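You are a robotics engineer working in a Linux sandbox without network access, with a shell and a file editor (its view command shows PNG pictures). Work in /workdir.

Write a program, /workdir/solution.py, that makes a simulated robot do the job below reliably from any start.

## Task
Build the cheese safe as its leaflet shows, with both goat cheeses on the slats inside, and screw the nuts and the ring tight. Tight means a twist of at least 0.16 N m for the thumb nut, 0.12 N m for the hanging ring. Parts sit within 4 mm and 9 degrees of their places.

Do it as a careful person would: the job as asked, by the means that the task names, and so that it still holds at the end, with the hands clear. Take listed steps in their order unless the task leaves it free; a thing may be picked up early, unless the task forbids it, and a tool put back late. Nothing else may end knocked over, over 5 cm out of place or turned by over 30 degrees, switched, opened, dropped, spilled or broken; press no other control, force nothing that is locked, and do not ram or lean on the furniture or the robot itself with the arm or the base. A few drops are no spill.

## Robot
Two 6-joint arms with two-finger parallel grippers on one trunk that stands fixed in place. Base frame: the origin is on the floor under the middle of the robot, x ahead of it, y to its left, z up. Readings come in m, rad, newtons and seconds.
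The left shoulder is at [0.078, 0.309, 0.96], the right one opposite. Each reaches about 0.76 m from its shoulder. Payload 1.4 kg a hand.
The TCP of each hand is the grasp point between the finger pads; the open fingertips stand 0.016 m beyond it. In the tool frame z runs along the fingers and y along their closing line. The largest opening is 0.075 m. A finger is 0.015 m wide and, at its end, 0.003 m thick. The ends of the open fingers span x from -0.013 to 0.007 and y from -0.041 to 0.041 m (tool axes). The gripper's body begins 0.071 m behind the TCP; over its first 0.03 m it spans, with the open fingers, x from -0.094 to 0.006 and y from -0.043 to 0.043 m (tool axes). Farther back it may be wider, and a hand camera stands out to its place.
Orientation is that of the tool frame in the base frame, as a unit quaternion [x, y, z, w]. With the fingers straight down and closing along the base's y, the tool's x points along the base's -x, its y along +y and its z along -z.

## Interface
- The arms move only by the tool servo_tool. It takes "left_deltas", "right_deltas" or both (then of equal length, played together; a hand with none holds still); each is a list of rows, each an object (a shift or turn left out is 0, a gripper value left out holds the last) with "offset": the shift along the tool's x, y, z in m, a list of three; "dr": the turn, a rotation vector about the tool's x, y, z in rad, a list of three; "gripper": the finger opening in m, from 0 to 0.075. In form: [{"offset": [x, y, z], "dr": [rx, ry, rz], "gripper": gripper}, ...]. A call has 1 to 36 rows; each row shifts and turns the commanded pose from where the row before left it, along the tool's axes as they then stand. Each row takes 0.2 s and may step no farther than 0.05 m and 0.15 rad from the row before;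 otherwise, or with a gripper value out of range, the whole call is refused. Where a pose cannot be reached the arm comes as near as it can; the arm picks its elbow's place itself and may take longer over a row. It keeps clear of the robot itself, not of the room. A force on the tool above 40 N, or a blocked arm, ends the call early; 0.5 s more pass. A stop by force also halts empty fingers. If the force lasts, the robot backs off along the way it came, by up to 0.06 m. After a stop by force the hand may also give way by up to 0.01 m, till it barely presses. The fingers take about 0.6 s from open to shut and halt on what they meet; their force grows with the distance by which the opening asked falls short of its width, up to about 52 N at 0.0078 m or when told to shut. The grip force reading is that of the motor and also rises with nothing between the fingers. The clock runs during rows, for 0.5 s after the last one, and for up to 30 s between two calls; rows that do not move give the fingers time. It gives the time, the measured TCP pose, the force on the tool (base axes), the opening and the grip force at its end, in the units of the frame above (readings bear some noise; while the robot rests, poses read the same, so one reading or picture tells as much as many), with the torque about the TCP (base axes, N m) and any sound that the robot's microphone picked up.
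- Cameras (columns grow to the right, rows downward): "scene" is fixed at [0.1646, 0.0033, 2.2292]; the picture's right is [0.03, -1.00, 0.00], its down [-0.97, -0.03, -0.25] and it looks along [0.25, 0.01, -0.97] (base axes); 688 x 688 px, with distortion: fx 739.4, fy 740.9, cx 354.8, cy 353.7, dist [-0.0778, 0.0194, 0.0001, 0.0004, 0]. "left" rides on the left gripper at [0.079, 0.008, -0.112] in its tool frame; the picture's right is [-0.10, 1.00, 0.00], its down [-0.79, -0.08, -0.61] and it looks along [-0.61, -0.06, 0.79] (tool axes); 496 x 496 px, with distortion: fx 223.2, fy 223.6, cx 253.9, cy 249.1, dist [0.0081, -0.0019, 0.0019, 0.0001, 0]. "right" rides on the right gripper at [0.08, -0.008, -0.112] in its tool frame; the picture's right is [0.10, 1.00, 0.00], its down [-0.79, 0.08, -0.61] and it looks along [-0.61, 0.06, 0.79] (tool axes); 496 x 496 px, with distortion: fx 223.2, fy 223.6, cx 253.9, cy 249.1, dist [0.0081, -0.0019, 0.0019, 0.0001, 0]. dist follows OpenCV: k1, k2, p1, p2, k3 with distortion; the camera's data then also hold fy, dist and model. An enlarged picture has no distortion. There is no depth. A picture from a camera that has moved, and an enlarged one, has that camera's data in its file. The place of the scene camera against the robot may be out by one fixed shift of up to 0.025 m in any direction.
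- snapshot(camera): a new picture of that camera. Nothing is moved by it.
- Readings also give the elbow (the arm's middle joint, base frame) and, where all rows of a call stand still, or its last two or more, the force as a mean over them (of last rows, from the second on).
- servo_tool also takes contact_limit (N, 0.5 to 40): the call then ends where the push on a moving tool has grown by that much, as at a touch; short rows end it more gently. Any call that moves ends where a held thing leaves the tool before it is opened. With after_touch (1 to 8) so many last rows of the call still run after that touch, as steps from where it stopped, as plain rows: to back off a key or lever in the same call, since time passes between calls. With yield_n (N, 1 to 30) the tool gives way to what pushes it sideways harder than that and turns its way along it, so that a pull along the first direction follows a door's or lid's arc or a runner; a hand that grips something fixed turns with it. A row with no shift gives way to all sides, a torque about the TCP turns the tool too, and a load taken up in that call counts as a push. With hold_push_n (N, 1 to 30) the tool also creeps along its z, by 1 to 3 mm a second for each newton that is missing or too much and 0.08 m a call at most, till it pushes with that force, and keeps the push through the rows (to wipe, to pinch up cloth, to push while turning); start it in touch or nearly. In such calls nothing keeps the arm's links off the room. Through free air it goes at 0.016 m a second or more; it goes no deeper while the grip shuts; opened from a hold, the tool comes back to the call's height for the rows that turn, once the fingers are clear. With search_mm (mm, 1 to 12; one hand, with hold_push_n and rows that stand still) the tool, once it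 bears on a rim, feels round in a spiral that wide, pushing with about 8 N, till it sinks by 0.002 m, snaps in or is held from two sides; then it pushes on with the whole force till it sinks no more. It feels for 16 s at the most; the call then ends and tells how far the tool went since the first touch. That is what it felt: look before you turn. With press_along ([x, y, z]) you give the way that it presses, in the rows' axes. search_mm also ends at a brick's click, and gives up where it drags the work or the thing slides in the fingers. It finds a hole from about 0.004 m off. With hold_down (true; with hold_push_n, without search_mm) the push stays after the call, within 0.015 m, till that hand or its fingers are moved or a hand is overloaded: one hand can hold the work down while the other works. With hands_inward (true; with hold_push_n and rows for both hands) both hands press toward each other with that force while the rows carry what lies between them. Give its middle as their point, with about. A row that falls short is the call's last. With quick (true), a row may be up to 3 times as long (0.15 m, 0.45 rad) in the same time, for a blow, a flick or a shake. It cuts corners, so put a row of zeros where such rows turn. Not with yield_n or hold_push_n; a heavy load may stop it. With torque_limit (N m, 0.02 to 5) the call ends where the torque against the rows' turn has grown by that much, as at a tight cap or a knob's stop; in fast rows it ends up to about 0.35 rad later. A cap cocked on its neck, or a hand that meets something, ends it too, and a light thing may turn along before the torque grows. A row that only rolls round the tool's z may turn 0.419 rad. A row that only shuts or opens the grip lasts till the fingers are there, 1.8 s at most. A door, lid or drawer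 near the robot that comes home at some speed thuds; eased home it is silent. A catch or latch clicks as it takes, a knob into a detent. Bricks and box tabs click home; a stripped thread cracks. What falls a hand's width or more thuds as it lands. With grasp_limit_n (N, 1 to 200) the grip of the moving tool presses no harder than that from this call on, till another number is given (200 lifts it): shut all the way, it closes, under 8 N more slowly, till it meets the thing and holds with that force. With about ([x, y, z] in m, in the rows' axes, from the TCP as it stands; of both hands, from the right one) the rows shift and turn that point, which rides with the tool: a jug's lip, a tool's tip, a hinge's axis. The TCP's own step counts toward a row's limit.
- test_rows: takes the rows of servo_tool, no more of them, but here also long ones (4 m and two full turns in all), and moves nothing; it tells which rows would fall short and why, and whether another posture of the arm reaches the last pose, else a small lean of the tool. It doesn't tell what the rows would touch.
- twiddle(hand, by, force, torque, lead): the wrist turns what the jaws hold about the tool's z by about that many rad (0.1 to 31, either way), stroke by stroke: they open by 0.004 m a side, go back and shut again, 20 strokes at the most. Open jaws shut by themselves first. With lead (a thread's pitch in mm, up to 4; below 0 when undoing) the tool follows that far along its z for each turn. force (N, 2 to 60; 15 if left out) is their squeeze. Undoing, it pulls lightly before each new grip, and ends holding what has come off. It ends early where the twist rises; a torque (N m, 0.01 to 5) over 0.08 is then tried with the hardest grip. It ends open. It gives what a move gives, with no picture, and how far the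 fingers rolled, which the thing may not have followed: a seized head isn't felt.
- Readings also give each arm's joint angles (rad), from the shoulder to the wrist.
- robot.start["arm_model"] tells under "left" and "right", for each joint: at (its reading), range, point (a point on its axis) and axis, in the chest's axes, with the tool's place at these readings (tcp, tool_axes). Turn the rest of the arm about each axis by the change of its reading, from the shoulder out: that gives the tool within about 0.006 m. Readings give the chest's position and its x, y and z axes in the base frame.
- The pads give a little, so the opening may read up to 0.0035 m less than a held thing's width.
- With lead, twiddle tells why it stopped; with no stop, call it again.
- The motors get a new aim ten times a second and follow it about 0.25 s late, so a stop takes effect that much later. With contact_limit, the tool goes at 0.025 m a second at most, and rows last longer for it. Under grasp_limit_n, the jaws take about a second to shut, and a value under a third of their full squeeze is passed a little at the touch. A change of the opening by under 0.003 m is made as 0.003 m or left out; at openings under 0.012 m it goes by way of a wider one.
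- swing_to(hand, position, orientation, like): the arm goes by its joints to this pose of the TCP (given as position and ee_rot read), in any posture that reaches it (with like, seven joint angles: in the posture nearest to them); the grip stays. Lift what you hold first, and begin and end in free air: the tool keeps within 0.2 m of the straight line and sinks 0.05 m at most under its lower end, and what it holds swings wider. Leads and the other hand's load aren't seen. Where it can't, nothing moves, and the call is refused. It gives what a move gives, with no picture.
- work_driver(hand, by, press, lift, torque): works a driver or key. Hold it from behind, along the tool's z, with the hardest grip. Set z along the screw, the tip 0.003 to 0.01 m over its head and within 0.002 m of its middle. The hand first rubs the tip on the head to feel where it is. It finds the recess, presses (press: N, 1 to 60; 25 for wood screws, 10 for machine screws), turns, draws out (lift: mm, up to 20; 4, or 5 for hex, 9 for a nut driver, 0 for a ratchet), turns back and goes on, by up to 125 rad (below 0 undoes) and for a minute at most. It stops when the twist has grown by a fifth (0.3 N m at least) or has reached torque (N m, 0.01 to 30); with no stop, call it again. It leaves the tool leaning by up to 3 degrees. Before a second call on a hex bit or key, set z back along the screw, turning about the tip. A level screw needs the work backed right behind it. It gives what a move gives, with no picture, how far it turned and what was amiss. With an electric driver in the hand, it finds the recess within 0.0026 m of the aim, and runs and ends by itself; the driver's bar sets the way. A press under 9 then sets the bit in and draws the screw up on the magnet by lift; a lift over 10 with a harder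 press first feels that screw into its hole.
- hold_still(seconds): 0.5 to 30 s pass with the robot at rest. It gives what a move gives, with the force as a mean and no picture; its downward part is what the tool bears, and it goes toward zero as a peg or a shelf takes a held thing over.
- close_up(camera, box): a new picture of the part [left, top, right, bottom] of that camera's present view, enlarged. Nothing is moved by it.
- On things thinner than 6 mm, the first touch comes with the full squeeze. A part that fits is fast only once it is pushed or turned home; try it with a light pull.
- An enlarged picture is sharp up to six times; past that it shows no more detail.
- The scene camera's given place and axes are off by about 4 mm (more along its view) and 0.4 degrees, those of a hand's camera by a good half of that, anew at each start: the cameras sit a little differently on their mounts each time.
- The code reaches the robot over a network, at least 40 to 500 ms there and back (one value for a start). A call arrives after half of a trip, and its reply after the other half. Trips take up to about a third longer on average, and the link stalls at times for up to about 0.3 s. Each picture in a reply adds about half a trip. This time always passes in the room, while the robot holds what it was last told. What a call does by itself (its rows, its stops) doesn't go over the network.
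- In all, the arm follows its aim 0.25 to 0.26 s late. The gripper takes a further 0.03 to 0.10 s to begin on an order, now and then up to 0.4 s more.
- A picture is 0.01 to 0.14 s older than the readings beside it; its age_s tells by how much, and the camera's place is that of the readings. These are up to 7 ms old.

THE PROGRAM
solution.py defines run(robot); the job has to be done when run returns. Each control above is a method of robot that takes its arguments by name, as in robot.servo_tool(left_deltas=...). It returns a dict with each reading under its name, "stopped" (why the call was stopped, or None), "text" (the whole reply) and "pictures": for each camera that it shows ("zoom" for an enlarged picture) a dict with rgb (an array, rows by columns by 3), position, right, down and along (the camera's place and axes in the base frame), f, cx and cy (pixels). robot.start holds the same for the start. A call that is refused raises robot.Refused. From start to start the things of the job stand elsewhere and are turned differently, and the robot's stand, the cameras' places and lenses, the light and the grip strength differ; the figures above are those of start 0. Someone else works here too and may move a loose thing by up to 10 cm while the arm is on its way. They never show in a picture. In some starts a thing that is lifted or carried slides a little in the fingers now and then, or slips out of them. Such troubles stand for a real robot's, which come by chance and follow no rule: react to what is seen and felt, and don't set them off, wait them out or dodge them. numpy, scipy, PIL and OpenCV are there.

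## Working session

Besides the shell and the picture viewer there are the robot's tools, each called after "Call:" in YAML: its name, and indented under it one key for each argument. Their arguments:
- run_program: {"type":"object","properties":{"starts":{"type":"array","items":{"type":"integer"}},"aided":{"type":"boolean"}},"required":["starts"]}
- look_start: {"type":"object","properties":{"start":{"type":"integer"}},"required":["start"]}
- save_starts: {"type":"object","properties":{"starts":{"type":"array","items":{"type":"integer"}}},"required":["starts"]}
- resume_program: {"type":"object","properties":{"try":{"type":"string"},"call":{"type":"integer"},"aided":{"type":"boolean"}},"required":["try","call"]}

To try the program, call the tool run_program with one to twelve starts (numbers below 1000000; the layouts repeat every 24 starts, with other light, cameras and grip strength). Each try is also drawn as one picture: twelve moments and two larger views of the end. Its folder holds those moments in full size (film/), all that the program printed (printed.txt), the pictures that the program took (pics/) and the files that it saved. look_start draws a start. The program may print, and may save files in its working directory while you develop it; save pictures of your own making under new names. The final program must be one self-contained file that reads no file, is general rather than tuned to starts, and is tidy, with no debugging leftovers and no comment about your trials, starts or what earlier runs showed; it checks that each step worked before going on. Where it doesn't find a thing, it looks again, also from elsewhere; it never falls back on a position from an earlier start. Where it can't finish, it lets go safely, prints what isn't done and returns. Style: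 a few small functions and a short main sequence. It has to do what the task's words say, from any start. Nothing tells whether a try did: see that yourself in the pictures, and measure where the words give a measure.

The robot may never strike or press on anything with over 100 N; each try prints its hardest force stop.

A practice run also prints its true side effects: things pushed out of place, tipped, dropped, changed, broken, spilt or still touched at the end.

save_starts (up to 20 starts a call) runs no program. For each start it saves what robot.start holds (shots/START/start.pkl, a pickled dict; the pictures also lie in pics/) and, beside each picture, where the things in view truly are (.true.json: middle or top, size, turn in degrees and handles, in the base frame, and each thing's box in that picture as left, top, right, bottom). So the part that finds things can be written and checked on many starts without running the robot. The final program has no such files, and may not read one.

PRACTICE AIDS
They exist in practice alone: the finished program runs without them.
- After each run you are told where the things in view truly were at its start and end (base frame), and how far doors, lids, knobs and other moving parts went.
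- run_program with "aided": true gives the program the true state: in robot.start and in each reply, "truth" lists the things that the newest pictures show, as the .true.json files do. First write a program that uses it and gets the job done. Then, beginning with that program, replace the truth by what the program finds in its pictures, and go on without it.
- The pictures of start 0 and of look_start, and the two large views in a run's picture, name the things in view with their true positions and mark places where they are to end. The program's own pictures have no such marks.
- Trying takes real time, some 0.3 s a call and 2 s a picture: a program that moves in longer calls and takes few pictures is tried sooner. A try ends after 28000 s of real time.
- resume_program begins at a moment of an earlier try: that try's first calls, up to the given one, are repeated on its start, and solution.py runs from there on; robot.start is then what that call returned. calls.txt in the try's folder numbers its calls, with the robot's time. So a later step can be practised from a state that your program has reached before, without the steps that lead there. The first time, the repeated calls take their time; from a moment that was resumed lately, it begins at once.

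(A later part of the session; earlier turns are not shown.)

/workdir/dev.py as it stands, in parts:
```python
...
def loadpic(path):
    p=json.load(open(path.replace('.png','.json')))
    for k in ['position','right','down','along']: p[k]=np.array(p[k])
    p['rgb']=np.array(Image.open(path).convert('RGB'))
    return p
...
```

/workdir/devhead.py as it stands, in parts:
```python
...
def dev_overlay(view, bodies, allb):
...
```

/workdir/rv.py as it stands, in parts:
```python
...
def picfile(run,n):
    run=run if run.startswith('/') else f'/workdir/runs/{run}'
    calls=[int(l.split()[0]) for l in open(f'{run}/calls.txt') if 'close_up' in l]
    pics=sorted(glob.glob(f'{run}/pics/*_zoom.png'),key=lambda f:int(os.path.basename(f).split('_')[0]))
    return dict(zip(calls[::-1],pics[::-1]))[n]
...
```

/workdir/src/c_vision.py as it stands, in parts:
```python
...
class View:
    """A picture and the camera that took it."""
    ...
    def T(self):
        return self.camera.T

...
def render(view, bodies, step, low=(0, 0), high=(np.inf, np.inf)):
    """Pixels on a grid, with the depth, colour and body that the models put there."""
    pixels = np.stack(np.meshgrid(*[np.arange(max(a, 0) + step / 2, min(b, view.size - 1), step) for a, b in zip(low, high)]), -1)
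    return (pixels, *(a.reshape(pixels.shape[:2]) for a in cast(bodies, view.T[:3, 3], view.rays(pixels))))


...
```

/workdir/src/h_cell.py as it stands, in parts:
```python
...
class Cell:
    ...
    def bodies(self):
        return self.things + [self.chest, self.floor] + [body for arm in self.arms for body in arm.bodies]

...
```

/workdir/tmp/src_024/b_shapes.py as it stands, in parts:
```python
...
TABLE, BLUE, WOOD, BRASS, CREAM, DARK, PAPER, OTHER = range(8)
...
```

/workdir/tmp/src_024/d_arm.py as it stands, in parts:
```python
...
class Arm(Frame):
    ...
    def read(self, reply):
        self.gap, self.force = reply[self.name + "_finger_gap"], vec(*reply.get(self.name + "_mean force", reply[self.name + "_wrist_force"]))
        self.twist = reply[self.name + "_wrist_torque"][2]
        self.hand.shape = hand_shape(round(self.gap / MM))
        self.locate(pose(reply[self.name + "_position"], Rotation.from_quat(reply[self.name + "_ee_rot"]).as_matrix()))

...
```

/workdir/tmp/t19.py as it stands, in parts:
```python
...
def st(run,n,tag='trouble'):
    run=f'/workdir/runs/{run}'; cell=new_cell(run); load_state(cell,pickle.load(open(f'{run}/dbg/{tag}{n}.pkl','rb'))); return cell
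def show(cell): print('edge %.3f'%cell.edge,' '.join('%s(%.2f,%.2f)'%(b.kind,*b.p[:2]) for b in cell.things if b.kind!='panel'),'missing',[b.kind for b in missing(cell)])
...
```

Call:
run_program:
  starts: [65,69,71,49]

```text
start 65: the program ran to its end; ended at 2649 s after 1182 calls; force stops 0; side effects: none; picture: runs/025_start65/film.png
truly, at the start (base frame, m): grooved post middle [0.509, -0.215, 0.79], turned -161.0 degrees; gauze panel middle [0.62, -0.245, 0.793], turned 0.0 degrees; oak slat middle [0.382, 0.375, 0.746], turned 30.0 degrees; grooved post middle [0.723, -0.38, 0.79], turned 100.0 degrees; gauze panel middle [0.62, -0.295, 0.793], turned 0.0 degrees; oak slat middle [0.53, 0.454, 0.746], turned -104.0 degrees; grooved post middle [0.45, -0.259, 0.79], turned -70.0 degrees; gauze panel middle [0.62, -0.345, 0.793], turned 0.0 degrees; oak slat middle [0.427, 0.289, 0.746], turned -96.0 degrees; grooved post middle [0.407, -0.346, 0.79], turned -147.0 degrees; gauze panel middle [0.62, -0.395, 0.793], turned 0.0 degrees; oak slat middle [0.425, 0.235, 0.746], turned -92.0 degrees; small goat cheese middle [0.425, 0.172, 0.757], turned -164.0 degrees; small goat cheese middle [0.396, 0.055, 0.757], turned -115.0 degrees; cheese safe roof middle [0.631, 0.252, 0.758], turned -113.0 degrees; thumb nut middle [0.432, -0.206, 0.747], turned 166.0 degrees
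truly, at the end (base frame, m): grooved post middle [0.501, 0.021, 0.81], turned 177.0 degrees; gauze panel middle [0.412, -0.131, 0.809], turned -4.0 degrees; oak slat middle [0.416, -0.036, 0.772], turned 87.0 degrees; grooved post middle [0.491, -0.135, 0.81], turned 87.0 degrees; gauze panel middle [0.495, -0.059, 0.809], turned 86.0 degrees; oak slat middle [0.416, -0.07, 0.772], turned -93.0 degrees; grooved post middle [0.335, -0.126, 0.81], turned -3.0 degrees; gauze panel middle [0.421, 0.025, 0.809], turned -3.0 degrees; oak slat middle [0.413, -0.102, 0.772], turned -94.0 degrees; grooved post middle [0.345, 0.029, 0.81], turned -93.0 degrees; gauze panel middle [0.34, -0.047, 0.809], turned 86.0 degrees; oak slat middle [0.42, -0.003, 0.772], turned -93.0 degrees; small goat cheese middle [0.415, -0.083, 0.795], turned 170.0 degrees; small goat cheese middle [0.419, -0.018, 0.795], turned 81.0 degrees; cheese safe roof middle [0.417, -0.052, 0.878], turned 177.0 degrees; thumb nut middle [0.344, 0.03, 0.879], turned -62.0 degrees
1181 t2642 r2199 end DONE

start 69: the program ran to its end; ended at 2732 s after 1183 calls; force stops 0; side effects: none; picture: runs/025_start69/film.png
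truly, at the start (base frame, m): grooved post middle [0.423, -0.309, 0.79], turned 40.0 degrees; gauze panel middle [0.62, -0.245, 0.793], turned 0.0 degrees; oak slat middle [0.559, 0.358, 0.746], turned 91.0 degrees; grooved post middle [0.746, -0.073, 0.79], turned 98.0 degrees; gauze panel middle [0.62, -0.295, 0.793], turned 0.0 degrees; oak slat middle [0.357, 0.156, 0.746], turned -9.0 degrees; grooved post middle [0.722, -0.136, 0.79], turned -130.0 degrees; gauze panel middle [0.62, -0.345, 0.793], turned 0.0 degrees; oak slat middle [0.43, 0.299, 0.746], turned -92.0 degrees; grooved post middle [0.373, -0.177, 0.79], turned 74.0 degrees; gauze panel middle [0.62, -0.395, 0.793], turned 0.0 degrees; oak slat middle [0.412, 0.493, 0.746], turned 151.0 degrees; small goat cheese middle [0.431, 0.21, 0.757], turned 124.0 degrees; small goat cheese middle [0.429, 0.117, 0.757], turned -76.0 degrees; cheese safe roof middle [0.626, 0.188, 0.758], turned -164.0 degrees; thumb nut middle [0.43, -0.189, 0.747], turned 101.0 degrees
truly, at the end (base frame, m): grooved post middle [0.333, -0.127, 0.81], turned 4.0 degrees; gauze panel middle [0.401, 0.033, 0.809], turned 4.0 degrees; oak slat middle [0.406, -0.061, 0.772], turned 94.0 degrees; grooved post middle [0.488, -0.117, 0.81], turned 91.0 degrees; gauze panel middle [0.41, -0.122, 0.809], turned 4.0 degrees; oak slat middle [0.406, -0.027, 0.772], turned 94.0 degrees; gauze panel middle [0.328, -0.051, 0.809], turned 94.0 degrees; oak slat middle [0.411, -0.094, 0.772], turned -86.0 degrees; grooved post middle [0.478, 0.038, 0.81], turned -177.0 degrees; gauze panel middle [0.483, -0.041, 0.809], turned 94.0 degrees; oak slat middle [0.401, 0.005, 0.772], turned 94.0 degrees; small goat cheese middle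 [0.405, -0.011, 0.795], turned -68.0 degrees; small goat cheese middle [0.408, -0.077, 0.795], turned -67.0 degrees; cheese safe roof middle [0.405, -0.043, 0.878], turned -176.0 degrees; thumb nut middle [0.323, 0.029, 0.879], turned 93.0 degrees; thumb nut middle [0.479, 0.039, 0.879], turned 15.0 degrees
1056 t2372 r1983 trouble Failed('the ring has slipped out')
1182 t2725 r2326 end DONE

start 71: the program ran to its end; ended at 2039 s after 1010 calls; force stops 1, the hardest at 46 N; side effects: none; picture: runs/025_start71/film.png
truly, at the start (base frame, m): grooved post middle [0.538, -0.658, 0.79], turned -108.0 degrees; gauze panel middle [0.47, -0.395, 0.793], turned 0.0 degrees; oak slat middle [0.233, 0.267, 0.746], turned 31.0 degrees; grooved post middle [0.283, -0.341, 0.79], turned 95.0 degrees; gauze panel middle [0.47, -0.445, 0.793], turned 0.0 degrees; oak slat middle [0.252, 0.13, 0.746], turned -97.0 degrees; grooved post middle [0.255, -0.249, 0.79], turned -176.0 degrees; gauze panel middle [0.47, -0.495, 0.793], turned 0.0 degrees; oak slat middle [0.28, -0.073, 0.746], turned -101.0 degrees; grooved post middle [0.253, -0.398, 0.79], turned 52.0 degrees; gauze panel middle [0.47, -0.545, 0.793], turned 0.0 degrees; oak slat middle [0.309, 0.038, 0.746], turned 12.0 degrees; small goat cheese middle [0.351, 0.253, 0.757], turned -84.0 degrees; small goat cheese middle [0.573, -0.143, 0.757], turned -96.0 degrees; cheese safe roof middle [0.485, 0.064, 0.758], turned -107.0 degrees; thumb nut middle [0.172, -0.053, 0.747], turned 49.0 degrees
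truly, at the end (base frame, m): grooved post middle [0.343, -0.123, 0.81], turned -90.0 degrees; gauze panel middle [0.423, -0.279, 0.809], turned 0.0 degrees; oak slat middle [0.421, -0.25, 0.772], turned 90.0 degrees; grooved post middle [0.498, -0.123, 0.81], turned 180.0 degrees; gauze panel middle [0.42, -0.123, 0.809], turned 0.0 degrees; oak slat middle [0.423, -0.183, 0.772], turned -90.0 degrees; grooved post middle [0.5, -0.279, 0.81], turned 90.0 degrees; gauze panel middle [0.344, -0.2, 0.809], turned 90.0 degrees; oak slat middle [0.423, -0.218, 0.772], turned -89.0 degrees; grooved post middle [0.343, -0.279, 0.81], turned 1.0 degrees; gauze panel middle [0.499, -0.201, 0.809], turned 90.0 degrees; oak slat middle [0.42, -0.15, 0.772], turned 90.0 degrees; small goat cheese middle [0.42, -0.235, 0.795], turned -104.0 degrees; small goat cheese middle [0.421, -0.168, 0.795], turned -79.0 degrees; cheese safe roof middle [0.42, -0.201, 0.878], turned -90.0 degrees; thumb nut middle [0.172, -0.053, 0.747], turned 49.0 degrees
200 t365 r364 trouble Failed('the left arm was stopped: stopped in row 8 (left hand): the force on the tool passed its limit at 46
325 t638 r668 trouble Failed('the cheese is not in its seat')
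649 t1163 r1178 trouble Failed('the nut has slipped out')
760 t1468 r1446 trouble Failed('the nut is not where it should be')
781 t1502 r1474 trouble Failed('the nut is not where it should be')
982 t1919 r1832 trouble Failed('the nut does not go in')
990 t1954 r1884 trouble Failed('no place for the nut')
1004 t2009 r1964 end FAILED the right arm does not reach that far ['nut', 'ring']

start 49: the program ran to its end; ended at 4366 s after 2964 calls; force stops 0; side effects: none; picture: runs/025_start49/film.png
truly, at the start (base frame, m): grooved post middle [0.619, -0.576, 0.79], turned -76.0 degrees; gauze panel middle [0.47, -0.395, 0.793], turned 0.0 degrees; oak slat middle [0.254, 0.173, 0.746], turned -97.0 degrees; grooved post middle [0.308, -0.425, 0.79], turned 13.0 degrees; gauze panel middle [0.47, -0.445, 0.793], turned 0.0 degrees; oak slat middle [0.352, 0.253, 0.746], turned 19.0 degrees; grooved post middle [0.199, -0.325, 0.79], turned -126.0 degrees; gauze panel middle [0.47, -0.495, 0.793], turned 0.0 degrees; oak slat middle [0.224, -0.034, 0.746], turned 174.0 degrees; grooved post middle [0.298, -0.529, 0.79], turned 117.0 degrees; gauze panel middle [0.47, -0.545, 0.793], turned 0.0 degrees; oak slat middle [0.243, -0.193, 0.746], turned 32.0 degrees; small goat cheese middle [0.329, 0.043, 0.757], turned 123.0 degrees; small goat cheese middle [0.312, -0.058, 0.757], turned -89.0 degrees; cheese safe roof middle [0.519, 0.107, 0.758], turned -91.0 degrees; thumb nut middle [0.241, -0.51, 0.747], turned 179.0 degrees
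truly, at the end (base frame, m): grooved post middle [0.619, -0.576, 0.79], turned -76.0 degrees; gauze panel middle [0.47, -0.395, 0.793], turned 0.0 degrees; oak slat middle [0.254, 0.173, 0.746], turned -97.0 degrees; grooved post middle [0.308, -0.425, 0.79], turned 13.0 degrees; gauze panel middle [0.47, -0.445, 0.793], turned 0.0 degrees; oak slat middle [0.541, -0.229, 0.772], turned -91.0 degrees; grooved post middle [0.199, -0.325, 0.79], turned -126.0 degrees; gauze panel middle [0.47, -0.495, 0.793], turned 0.0 degrees; oak slat middle [0.224, -0.034, 0.746], turned 174.0 degrees; grooved post middle [0.298, -0.529, 0.79], turned 117.0 degrees; gauze panel middle [0.47, -0.545, 0.793], turned 0.0 degrees; oak slat middle [0.243, -0.193, 0.746], turned 32.0 degrees; small goat cheese middle [0.329, 0.043, 0.757], turned 123.0 degrees; small goat cheese middle [0.312, -0.058, 0.757], turned -89.0 degrees; cheese safe roof middle [0.519, 0.107, 0.758], turned -91.0 degrees; thumb nut middle [0.402, -0.052, 0.747], turned -54.0 degrees
227 t495 r568 trouble Failed('no way to get at a slat')
422 t806 r941 trouble Failed('no way to get at a slat')
565 t985 r1136 trouble Failed('no way to get at a post')
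697 t1160 r1315 trouble Failed('no way to clear the ground')
886 t1436 r1599 trouble Failed('no way to get at a post')
1042 t1666 r1824 trouble Failed('no way to get at a cheese')
1181 t1848 r2017 trouble Failed('no way to get at a post')
2961 t4356 r4355 end CRASH RuntimeError('dev abort')
```

```bash
cd /workdir; grep -v " sent " runs/025_start49/log.txt | cut -c1-150 | head -120
```

```text
4 t10 r7 confirm roof 1.8
4 t10 r7 find roof 0.82
5 t10 r15 confirm base 1.01
5 t10 r15 find base 0.56
6 t10 r21 confirm base 1.6
6 t10 r21 find base 0.55
7 t10 r24 confirm rack 1.66
7 t10 r24 find rack 0.58
8 t10 r26 confirm leaflet 1.69
8 t10 r26 find leaflet 0.51
9 t10 r31 confirm post 1.83
9 t10 r31 find post 0.77
10 t10 r33 confirm post 0.76
10 t10 r33 find post 0.51
11 t10 r35 confirm post 0.75
11 t10 r35 find post 0.45
12 t10 r51 confirm post 0.71
12 t10 r51 find post 0.35
13 t10 r60 confirm post 0.69
13 t10 r60 find post 0.34
14 t10 r69 confirm post 0.7
14 t10 r69 find post 0.34
15 t10 r73 confirm cheese 0.72
15 t10 r73 find cheese 0.23
16 t10 r75 confirm cheese 0
16 t10 r75 find cheese 0.23
17 t10 r76 confirm cheese 0
17 t10 r76 find cheese 0.23
18 t10 r78 confirm slat 1.7
18 t10 r78 find slat 0.35
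19 t10 r79 confirm slat 0
19 t10 r79 find slat 0.32
20 t10 r80 confirm slat 0
20 t10 r80 find slat 0.32
21 t10 r84 confirm slat 1.01
21 t10 r84 find slat 0.32
22 t10 r86 confirm nut 0.82
22 t10 r86 find nut 0.24
23 t10 r93 confirm ring 1.03
23 t10 r93 find ring 0.37
24 t10 r94 confirm ring 1.72
24 t10 r94 find ring 0.37
26 t75 r98 look l roof 1.11
27 t75 r100 confirm post 0.53
27 t75 r100 find post 0.36
28 t75 r101 confirm post 0.5
28 t75 r101 find post 0.35
29 t75 r102 confirm post 0.46
29 t75 r102 find post 0.35
30 t75 r103 confirm cheese 0.29
30 t75 r103 find cheese 0.34
31 t75 r104 confirm cheese 0.25
31 t75 r104 find cheese 0.28
32 t75 r105 confirm cheese 0.53
32 t75 r105 find cheese 0.27
33 t75 r106 confirm nut 0.35
33 t75 r106 find nut 0.25
35 t84 r108 look l roof 1.20
36 t84 r111 confirm post 0.43
36 t84 r111 find post 0.39
37 t84 r112 confirm post 0.45
37 t84 r112 find post 0.37
38 t84 r113 confirm post 0.45
38 t84 r113 find post 0.36
39 t84 r114 confirm cheese 0.02
39 t84 r114 find cheese 0.23
40 t84 r115 confirm slat 0.41
40 t84 r115 find slat 0.26
41 t84 r116 confirm slat 0.27
41 t84 r116 find slat 0.22
43 t95 r119 look l roof 1.88 base 1.51 rack -1.00 post -1.00 ring -1.00
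44 t95 r121 confirm cheese 0
44 t95 r121 find cheese 0.27
45 t95 r123 confirm cheese 1.02
45 t95 r123 find cheese 0.26
46 t95 r124 confirm slat 0
46 t95 r124 find slat 0.23
47 t95 r125 confirm nut 1.53
47 t95 r125 find nut 0.49
48 t95 r126 confirm nut 0.1
48 t95 r126 find nut 0.28
52 t116 r131 look r roof 1.84 base 1.55 slat -1.00
53 t116 r133 confirm post 0.47
53 t116 r133 find post 0.4
54 t116 r134 confirm post 0.48
54 t116 r134 find post 0.39
55 t116 r135 confirm post 0.47
55 t116 r135 find post 0.38
56 t116 r136 confirm cheese 0.41
56 t116 r136 find cheese 0.25
58 t124 r139 look r base 1.61 rack 1.59 post 1.72 ring -1.00
59 t124 r148 confirm post 0.64
59 t124 r148 find post 0.39
60 t124 r153 confirm post 0.66
60 t124 r153 find post 0.38
61 t124 r160 confirm post 0.67
61 t124 r160 find post 0.37
62 t124 r163 confirm cheese 0
62 t124 r163 find cheese 0.25
63 t124 r165 confirm slat 0
63 t124 r165 find slat 0.33
64 t124 r170 confirm slat 0.87
64 t124 r170 find slat 0.31
65 t124 r171 confirm slat 0
65 t124 r171 find slat 0.3
66 t124 r172 confirm nut 0
66 t124 r172 find nut 0.28
67 t124 r173 confirm nut 0
67 t124 r173 find nut 0.28
68 t124 r174 confirm nut 0
68 t124 r174 find nut 0.28
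70 t150 r177 look r roof 1.68
71 t150 r179 confirm post 0.5
71 t150 r179 find post 0.29
72 t150 r180 confirm post 0.42
72 t150 r180 find post 0.29
73 t150 r181 confirm post 0.48
73 t150 r181 find post 0.29
76 t167 r186 look r roof 1.79 base 1.52 slat -1.00 nut 1.68
77 t167 r190 confirm cheese 0.42
```

View /workdir/runs/025_start49/film.png

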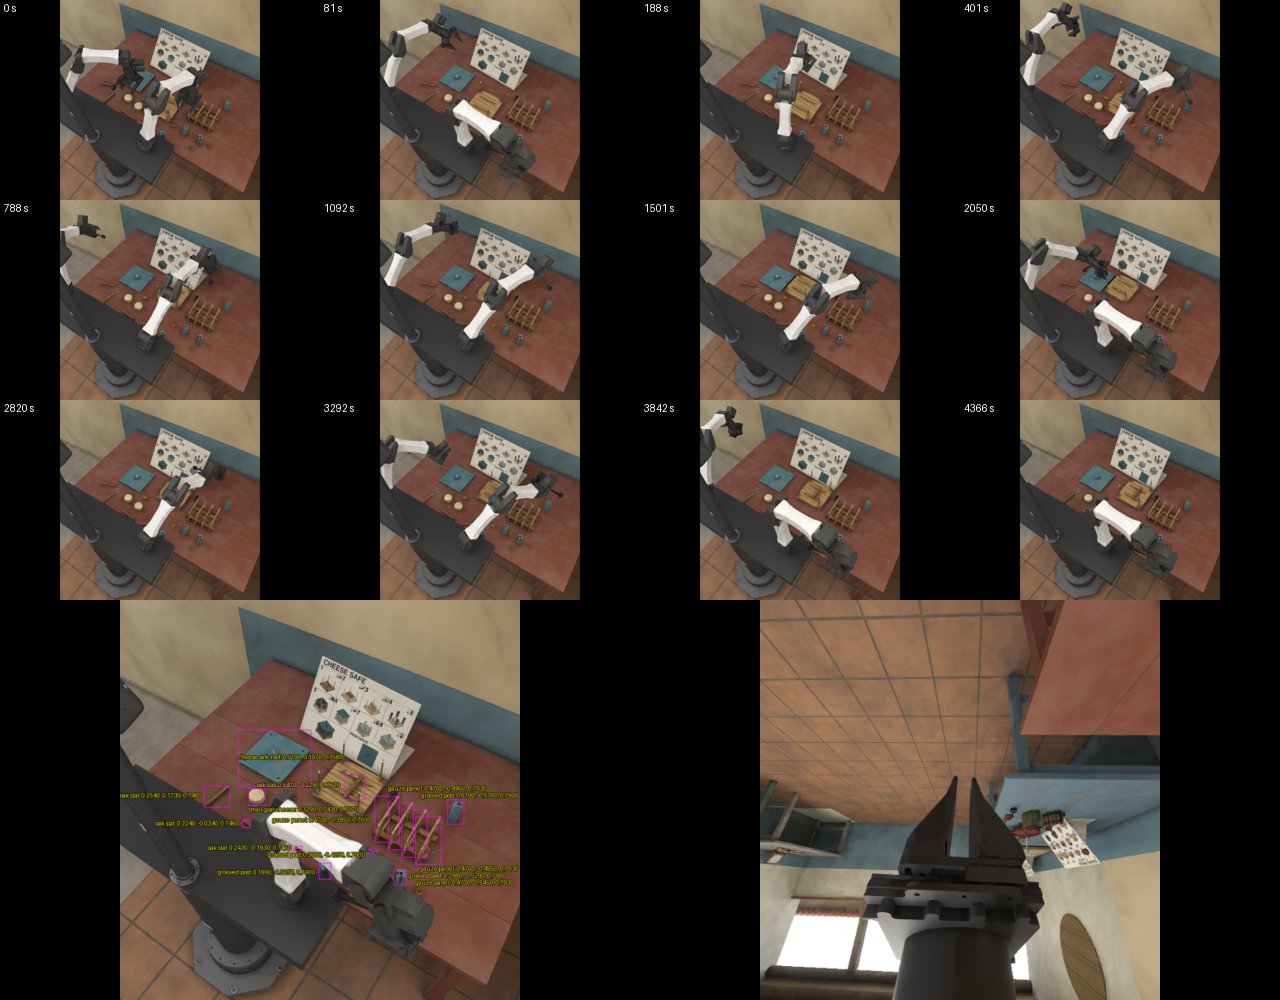

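```bash
cd /workdir; export OMP_NUM_THREADS=1 OPENBLAS_NUM_THREADS=1; grep -E "step|trouble" runs/025_start49/log.txt | head -12 | cut -c1-150; cat > tmp/t22.py <<'P'
__name__='x'; exec(open('/workdir/tmp/t19.py').read())
run='025_start49'
n=min(int(f.split('step')[-1][:-4]) for f in glob.glob(f'/workdir/runs/{run}/dbg/step*.pkl'))
cell=st(run,n,'step'); show(cell); print(cell.ends, cell.scene.T[:3,3], np.exp(cell.scene.white))
view=View(loadpic(picfile(run,3)),cell.scene)
im=dev_overlay(view,cell.things,cell.bodies())
_,_,col,own=render(view,cell.bodies(),2)
rob=np.array([b.kind=='robot' for b in cell.bodies()]+[False])[own]
rob=cv2.resize(rob.astype(np.uint8),(view.size,)*2)
cs,_=cv2.findContours(rob,cv2.RETR_LIST,cv2.CHAIN_APPROX_NONE); cv2.drawContours(im,cs,-1,(255,0,255),1)
like=(view.like[...,TABLE]*255).astype(np.uint8)
cv2.imwrite('/workdir/tmp/a.png',np.hstack([im[...,::-1],np.dstack([like]*3)]))
P
python3 tmp/t22.py; head -8 runs/025_start49/calls.txt | cut -c1-150
```

```text
205 t457 r542 step first_survey ['slat']
205 t457 r542 step surveyed ['post', 'post', 'post', 'cheese', 'cheese', 'slat', 'slat', 'nut', 'nut', 'nut']
227 t495 r566 step bring_base ['slat']
227 t495 r566 step bring_base ['slat']
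227 t495 r568 trouble Failed('no way to get at a slat')
422 t806 r941 trouble Failed('no way to get at a slat')
565 t985 r1136 trouble Failed('no way to get at a post')
697 t1160 r1315 trouble Failed('no way to clear the ground')
886 t1436 r1597 step bring_base ['slat']
886 t1436 r1597 step bring_base ['slat']
886 t1436 r1599 trouble Failed('no way to get at a post')
1042 t1666 r1824 trouble Failed('no way to get at a cheese')
edge 0.438 roof(0.52,0.10) base(0.42,-0.20) rack(0.46,-0.47) leaflet(0.75,-0.11) post(0.61,-0.58) slat(0.35,0.25) ring(0.60,-0.36) nut(0.40,-0.05) slat(0.53,-0.49) missing ['post', 'post', 'post', 'cheese', 'cheese', 'slat', 'slat', 'nut', 'nut', 'nut']
[np.float64(-0.75), np.float64(0.47699999999999976)] [-0.3 -0.6  2. ] [110.8  72.6  58.8]
1 6.3 s servo_tool
2 10.3 s servo_tool
3 10.5 s close_up
4 11.8 s close_up
5 12.8 s close_up
6 16.8 s close_up
7 21.0 s close_up
8 22.4 s close_up
```

View /workdir/tmp/a.png

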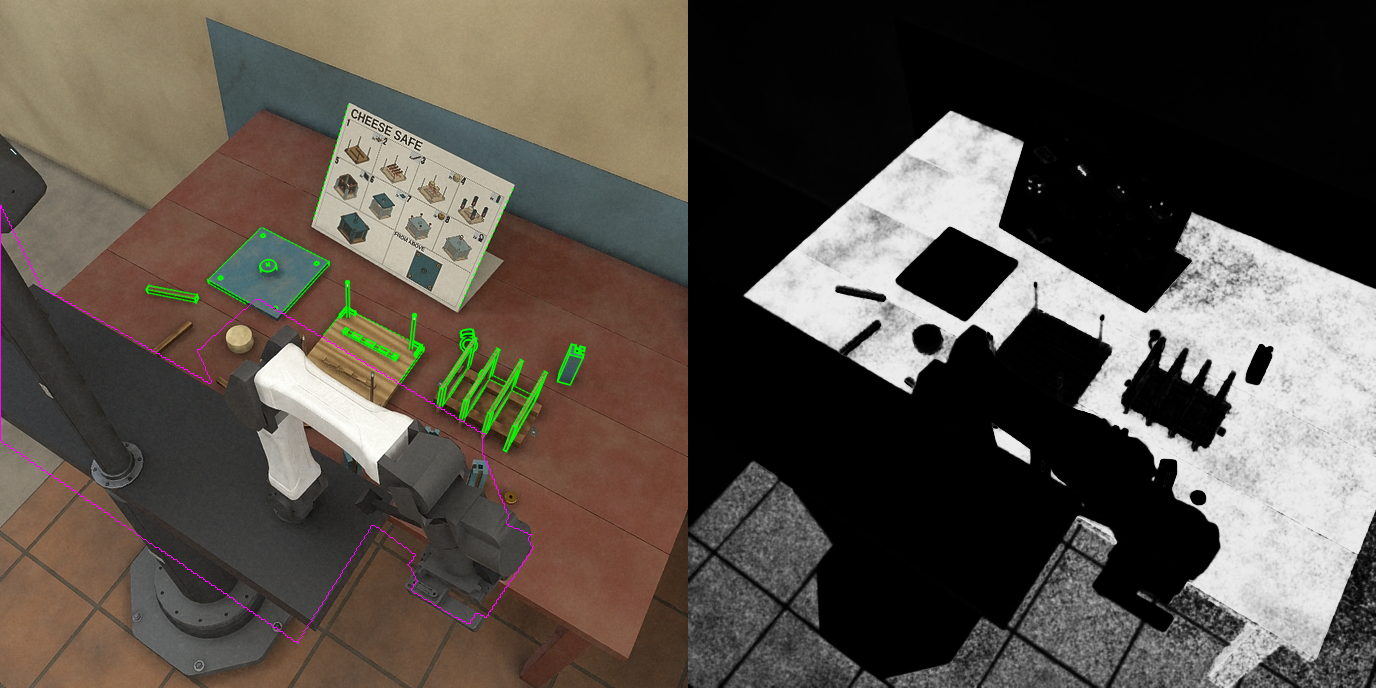

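```bash
cd /workdir; for f in runs/02[2-5]_*/log.txt; do awk -v f=$f '$4=="confirm" && $6>1.0 && $6<1.4 {printf "%s:%s%s ", $1,$5,$6} END{print f}' $f; done | cut -c1-420; grep -E "trouble|leg |seated|gone|relocated" runs/025_start71/log.txt | cut -c1-170
```

```text
7:leaflet1.38 runs/022_start24/log.txt
13:cheese1.37 116:post1.3 runs/022_start31/log.txt
26:nut1.36 runs/022_start33/log.txt
runs/022_start36/log.txt
runs/022_start40/log.txt
runs/022_start41/log.txt
runs/022_start45/log.txt
505:slat1.11 640:slat1.02 685:slat1.05 698:slat1.03 712:roof1.24 971:slat1.15 runs/022_start47/log.txt
7:leaflet1.38 11:post1.02 runs/023_start24/log.txt
13:cheese1.36 runs/023_start31/log.txt
runs/023_start33/log.txt
28:nut1.05 47:nut1.12 runs/023_start47/log.txt
20:nut1.39 runs/024_start48/log.txt
runs/024_start55/log.txt
runs/024_start57/log.txt
runs/024_start60/log.txt
5:base1.01 21:slat1.01 23:ring1.03 45:cheese1.02 133:slat1.26 257:post1.24 264:slat1.19 265:slat1.01 298:slat1.14 374:post1.16 375:post1.01 377:post1.21 472:cheese1.02 482:slat1.18 621:cheese1.23 633:slat1.04 726:slat1.01 737:slat1.19 963:cheese1.13 1059:slat1.01 1290:slat1.04 1535:slat1.14 1645:cheese1.04 1719:cheese1.26 1818:slat1.06 1843:cheese1.03 2078:cheese1.05 2094:slat1.11 2096:slat1.14 2214:slat1.03 2218:sla
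runs/025_start65/log.txt
18:nut1.38 runs/025_start69/log.txt
32:nut1.28 98:nut1.1 659:nut1.12 771:nut1.12 runs/025_start71/log.txt
40 t70 r83 leg slat left True 10 pitch 30 30
58 t106 r105 held leg slat left 0.9 False 0
83 t124 r135 gone nut [167.5 -57.6 740.2]
99 t156 r171 leg slat right True 1.6 pitch 7 7
114 t187 r219 relocated slat 1.42 1.39 1.17 1.15 1.18 1.16 0 1.16 0 1.04 1.06 1.19 1.39 1.08 1.11 1.15 0.988 1.31 0 1.14 1.09 1.21
132 t223 r241 seated slat [-1.5  0.6 -0.  -0.1 -0.1  0.2]
132 t223 r242 leg slat right True 2.7 pitch 8 7
143 t252 r283 relocated slat 1.53 1.23 1.11 1.15 0 1.2 1.19 1.05 0 1.22 1.13 1.15 1.22 1.22 1.32 1.13 1.15 1.14 1.23 1.19 1.19 1.05
164 t298 r318 seated slat [-1.8 -0.8 -0.1 -0.2 -0.  -0.2]
164 t298 r318 leg slat left True 3.5 pitch 37 38
184 t335 r346 seated slat [ 0.  -0.2 -0.2  0.2  0.1  0. ]
184 t335 r346 leg slat left False 2.4 pitch 23 23
200 t365 r364 trouble Failed('the left arm was stopped: stopped in row 8 (left hand): the force on the tool passed its limit at 46 N (the readings are from after the stop
203 t366 r378 relocated slat 1.68 1.69 1.75 1.62 1.68 1.51 1.77 1.31 1.48 1.52 1.62 1.17 1.43 1.22 1.74 1.4 1.66 1.75 1.74 1.07 1.66 1.16
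224 t378 r408 held leg slat left 0.9 False 0
231 t396 r417 leg slat left False 1.6 pitch 1 0
246 t422 r436 leg slat right True 2 pitch 22 23
271 t473 r472 seated slat [-0.1 -0.5 -0.  -0.  -0.1  0. ]
271 t473 r473 leg cheese right True 1.1 pitch 30 30
284 t501 r506 relocated cheese 0.933 1.28 0.987 0.78 0.883 0.911 0.883 1.04 0.621 0.852 0.932 1.06 0.691 0.749 0.93 0.798 0.89 0.783 0.712 0.735 0.843 0.74
293 t524 r521 seated cheese [ 0.1  0.4 -0.3  0.3 -0.1 -0. ]
293 t524 r523 leg cheese left True 1.5 pitch 52 52
306 t557 r568 relocated cheese 0.975 1.38 0 1.05 0.96 0.887 0.992 1.02 0.712 0.871 0.753 0.889 0.888 0.71 1.02 1.07 1.09 1.06 0.881 0.939 0.938 0.934
312 t583 r608 relocated cheese 1.07 1.16 0.995 0.995 1.08 1.01 0.971 0.89 1.02 0.892 0.947 0.843 0.884 0.575 1.1 1.12 1.2 1.13 1.04 1.04 1.15 1.14
322 t612 r655 relocated cheese 1.4 1.46 0.994 0.923 0.962 0.723 1.15 0.883 0.8 0.801 1.57 0.75 0.926 0.696 1.22 1.47 1.24 1.46 1.21 1.41 1.12 1.42
325 t638 r668 seated cheese [-2.3  5.7  0.2 -1.1 -0.2  0.8]
325 t638 r668 trouble Failed('the cheese is not in its seat')
346 t651 r691 leg cheese right True 0.9 pitch 1 0
366 t681 r710 seated cheese [ 0.  -1.3 -0.3  0.2  0.1 -0.1]
366 t681 r711 leg post right True 0.3 pitch 22 22
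395 t725 r751 seated post [-1.3 -0.3  0.2 -0.1  0.2  0. ]
395 t725 r751 leg post right True 0.3 pitch 30 30
431 t782 r807 seated post [-0.3  0.5  0.   0.1  0.  -0.7]
431 t782 r807 leg post right True 0.3 pitch 15 15
459 t821 r846 seated post [ 0.7  0.3  0.1 -0.1 -0.  -0.5]
459 t821 r846 leg post right True 1.3 pitch 30 30
492 t882 r901 seated post [ 0.6  1.2  0.3 -0.2  0.1  0.1]
492 t882 r902 leg panel right True 1.8 pitch 52 52
522 t927 r947 seated panel [ 0.   0.9 -0.  -0.2 -0.   1.2]
522 t927 r947 leg panel right True 0.1 pitch 22 22
550 t964 r1022 relocated panel 1.46 1.45 1.05 1.13 1.04 1.07 0.877 0.895 1.04 1.07 0.69 0.727 0.986 1.1 0 0 0 0 0 0 0 0
553 t996 r1049 seated panel [ 0.1 -0.6  0.   0.1 -0.   0.2]
553 t996 r1049 leg panel right True 0.1 pitch 22 22
579 t1043 r1089 seated panel [ 0.1 -0.6  0.   0.2 -0.  -0.1]
579 t1043 r1089 leg panel right True 0.3 pitch 22 22
609 t1086 r1124 seated panel [-0.   2.1 -0.1  1.5  0.  -0.1]
609 t1086 r1124 leg roof right True 0.2 pitch 22 22
639 t1135 r1160 seated roof [-0.5  0.8  0.4  0.1 -0.1  0.2]
639 t1135 r1169 leg nut right True 2.1 pitch 0 0
649 t1163 r1178 trouble Failed('the nut has slipped out')
659 t1173 r1201 leg nut right True 2.2 pitch 0 0
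692 t1246 r1260 seated nut [  0.1   0.    6.4   0.1   0.3 159.2]
753 t1454 r1438 leg nut right True 3 pitch 15 15
760 t1468 r1446 trouble Failed('the nut is not where it should be')
769 t1480 r1456 gone nut [267.4  79.4 739.9]
771 t1480 r1466 leg nut right True 3.1 pitch 15 15
781 t1502 r1474 trouble Failed('the nut is not where it should be')
789 t1513 r1490 leg nut right True 3.5 pitch 34 34
817 t1573 r1534 seated nut [   0.2   -0.1    6.5    0.2    0.1 -143.2]
898 t1802 r1698 leg nut right True 2.1 pitch 7 8
982 t1919 r1832 trouble Failed('the nut does not go in')
985 t1922 r1865 relocated nut 0.795 1.43 1.28 1.19 1.44 1.21 1.77 0.716 1.17 1.03 1.46 1.15 1.33 0.849 0.838 1.21 1.03 1.35 0.838 1.08 1.09 1.03
990 t1954 r1884 trouble Failed('no place for the nut')
993 t1958 r1910 relocated nut 1.51 1.9 1.9 1.47 1.9 1.08 1.57 1.22 1.9 1.16 1.44 1.02 0.997 0.879 1.9 1.3 1.9 1.38 1.53 1.05 1.91 0.965
997 t1981 r1923 trouble Failed('no place for the nut')
1000 t1985 r1949 relocated nut 1.94 1.94 1.95 1.37 1.5 1.16 1.42 1.4 1.56 1.1 1.43 1.22 1.6 1.07 1.95 1.38 1.72 1.42 1.39 0.918 0.995 0.988
1004 t2009 r1964 trouble Failed('no place for the nut')
1004 t2009 r1964 trouble Failed('the right arm does not reach that far')
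1004 t2009 r1964 trouble Failed('the right arm does not reach that far')
1004 t2009 r1964 trouble Failed('the right arm does not reach that far')
1004 t2009 r1964 trouble Failed('the right arm does not reach that far')
```

View /workdir/runs/025_start71/film.png

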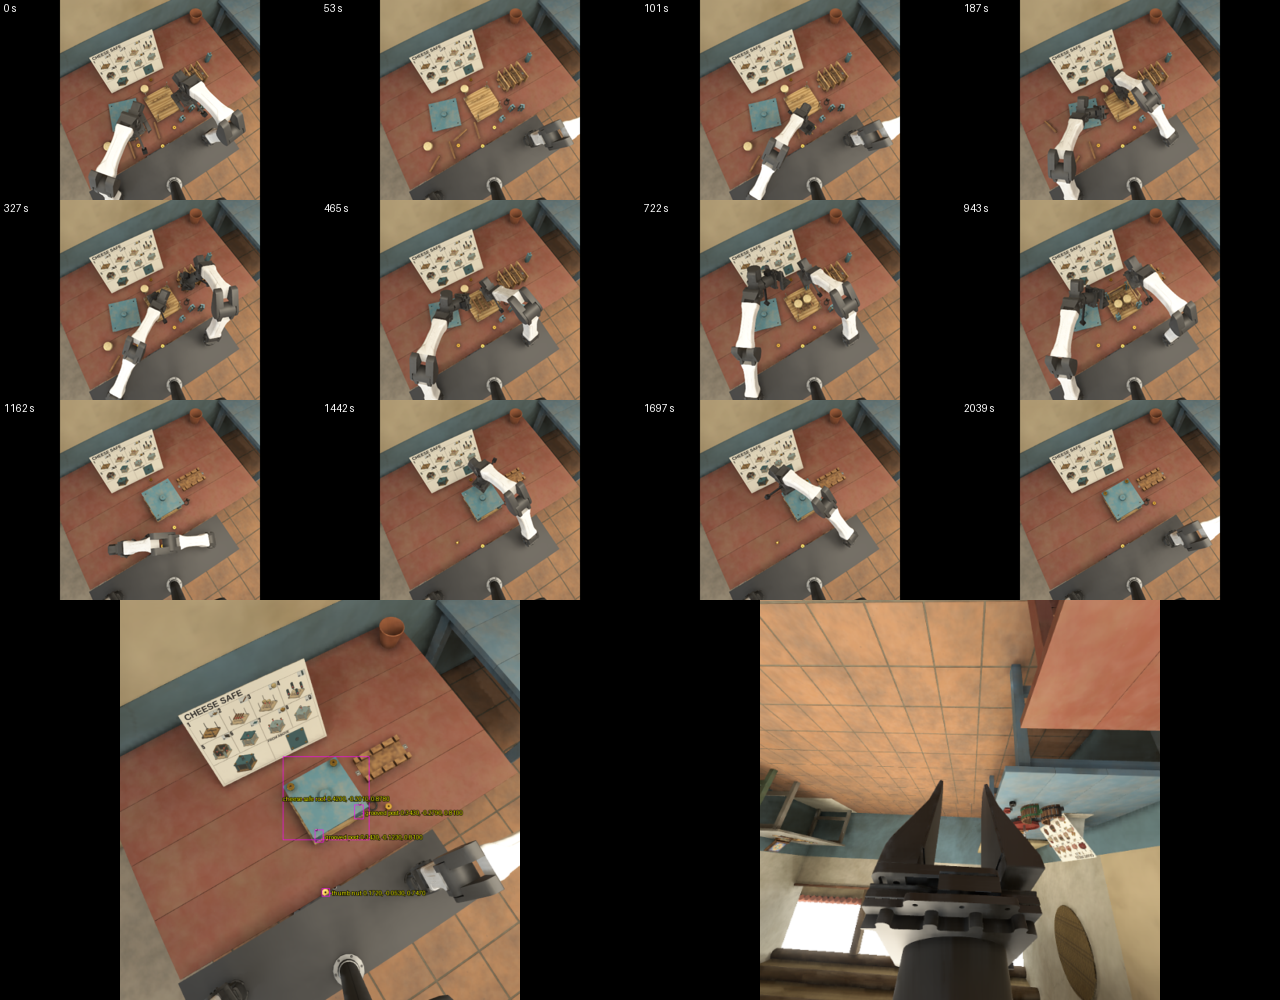

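```bash
cd /workdir; ls; ls src tmp | head -150; wc -l src/*.py
```

```text
__pycache__
build.sh
dbg.sh
dev.py
devhead.py
e1.py
e2.py
e3.py
e4.py
e5.py
e6.py
ed.py
explib.py
kin.py
m1.py
m2.py
m3.py
m4.py
m5.py
m6.py
mk.sh
mont.py
pics
runs
rv.py
shots
solution.py
src
start0
strip.py
tmp
tools.py
tw.sh
xlib.py
src:
a_geom.py
b_shapes.py
c_vision.py
d_arm.py
e_find.py
f_ways.py
g_grips.py
h_cell.py
i_survey.py
j_carry.py
k_base.py
l_screw.py
m_fetch.py
y_job.py
z_main.py

tmp:
a.png
arm.py
b.png
b_shapes_param.py
c.png
calib.py
col.py
e.py
edit1.py
edit2.py
edit3.py
edit4.py
edit5.py
f1.py
f2.py
f3.py
f4.py
f5.py
f6.py
f7.py
f8.py
final.py
fix0.pkl
fix1.pkl
lay0.pkl
lay0.png
lay1.pkl
lay1.png
lay10.pkl
lay10.png
lay11.pkl
lay11.png
lay12.pkl
lay12.png
lay13.pkl
lay13.png
lay14.pkl
lay14.png
lay15.pkl
lay15.png
lay16.pkl
lay16.png
lay17.pkl
lay17.png
lay18.pkl
lay18.png
lay19.pkl
lay19.png
lay2.pkl
lay2.png
lay20.pkl
lay20.png
lay21.pkl
lay21.png
lay22.pkl
lay22.png
lay23.pkl
lay23.png
lay3.pkl
lay3.png
lay4.pkl
lay4.png
lay5.pkl
lay5.png
lay6.pkl
lay6.png
lay7.pkl
lay7.png
lay8.pkl
lay8.png
lay9.pkl
lay9.png
layold
m0.png
m1.png
m2.png
m3.png
m4.png
m5.png
mock.py
o.txt
o0.png
o1.png
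o1.txt
o2.txt
p1.txt
p2.txt
plan.py
prof
src_024
src_before_main
src_before_recovery
survey.py
t1.py
t10.py
t11.py
t12.py
t13.py
t14.py
t15.py
t16.py
t17.py
t18.py
t19.py
t2.py
t20.py
t21.py
t22.py
t3.py
t9.py
   205 src/a_geom.py
   271 src/b_shapes.py
   319 src/c_vision.py
   135 src/d_arm.py
   158 src/e_find.py
   113 src/f_ways.py
   173 src/g_grips.py
   196 src/h_cell.py
   108 src/i_survey.py
   224 src/j_carry.py
    92 src/k_base.py
   149 src/l_screw.py
   105 src/m_fetch.py
   110 src/y_job.py
    12 src/z_main.py
  2370 total
```

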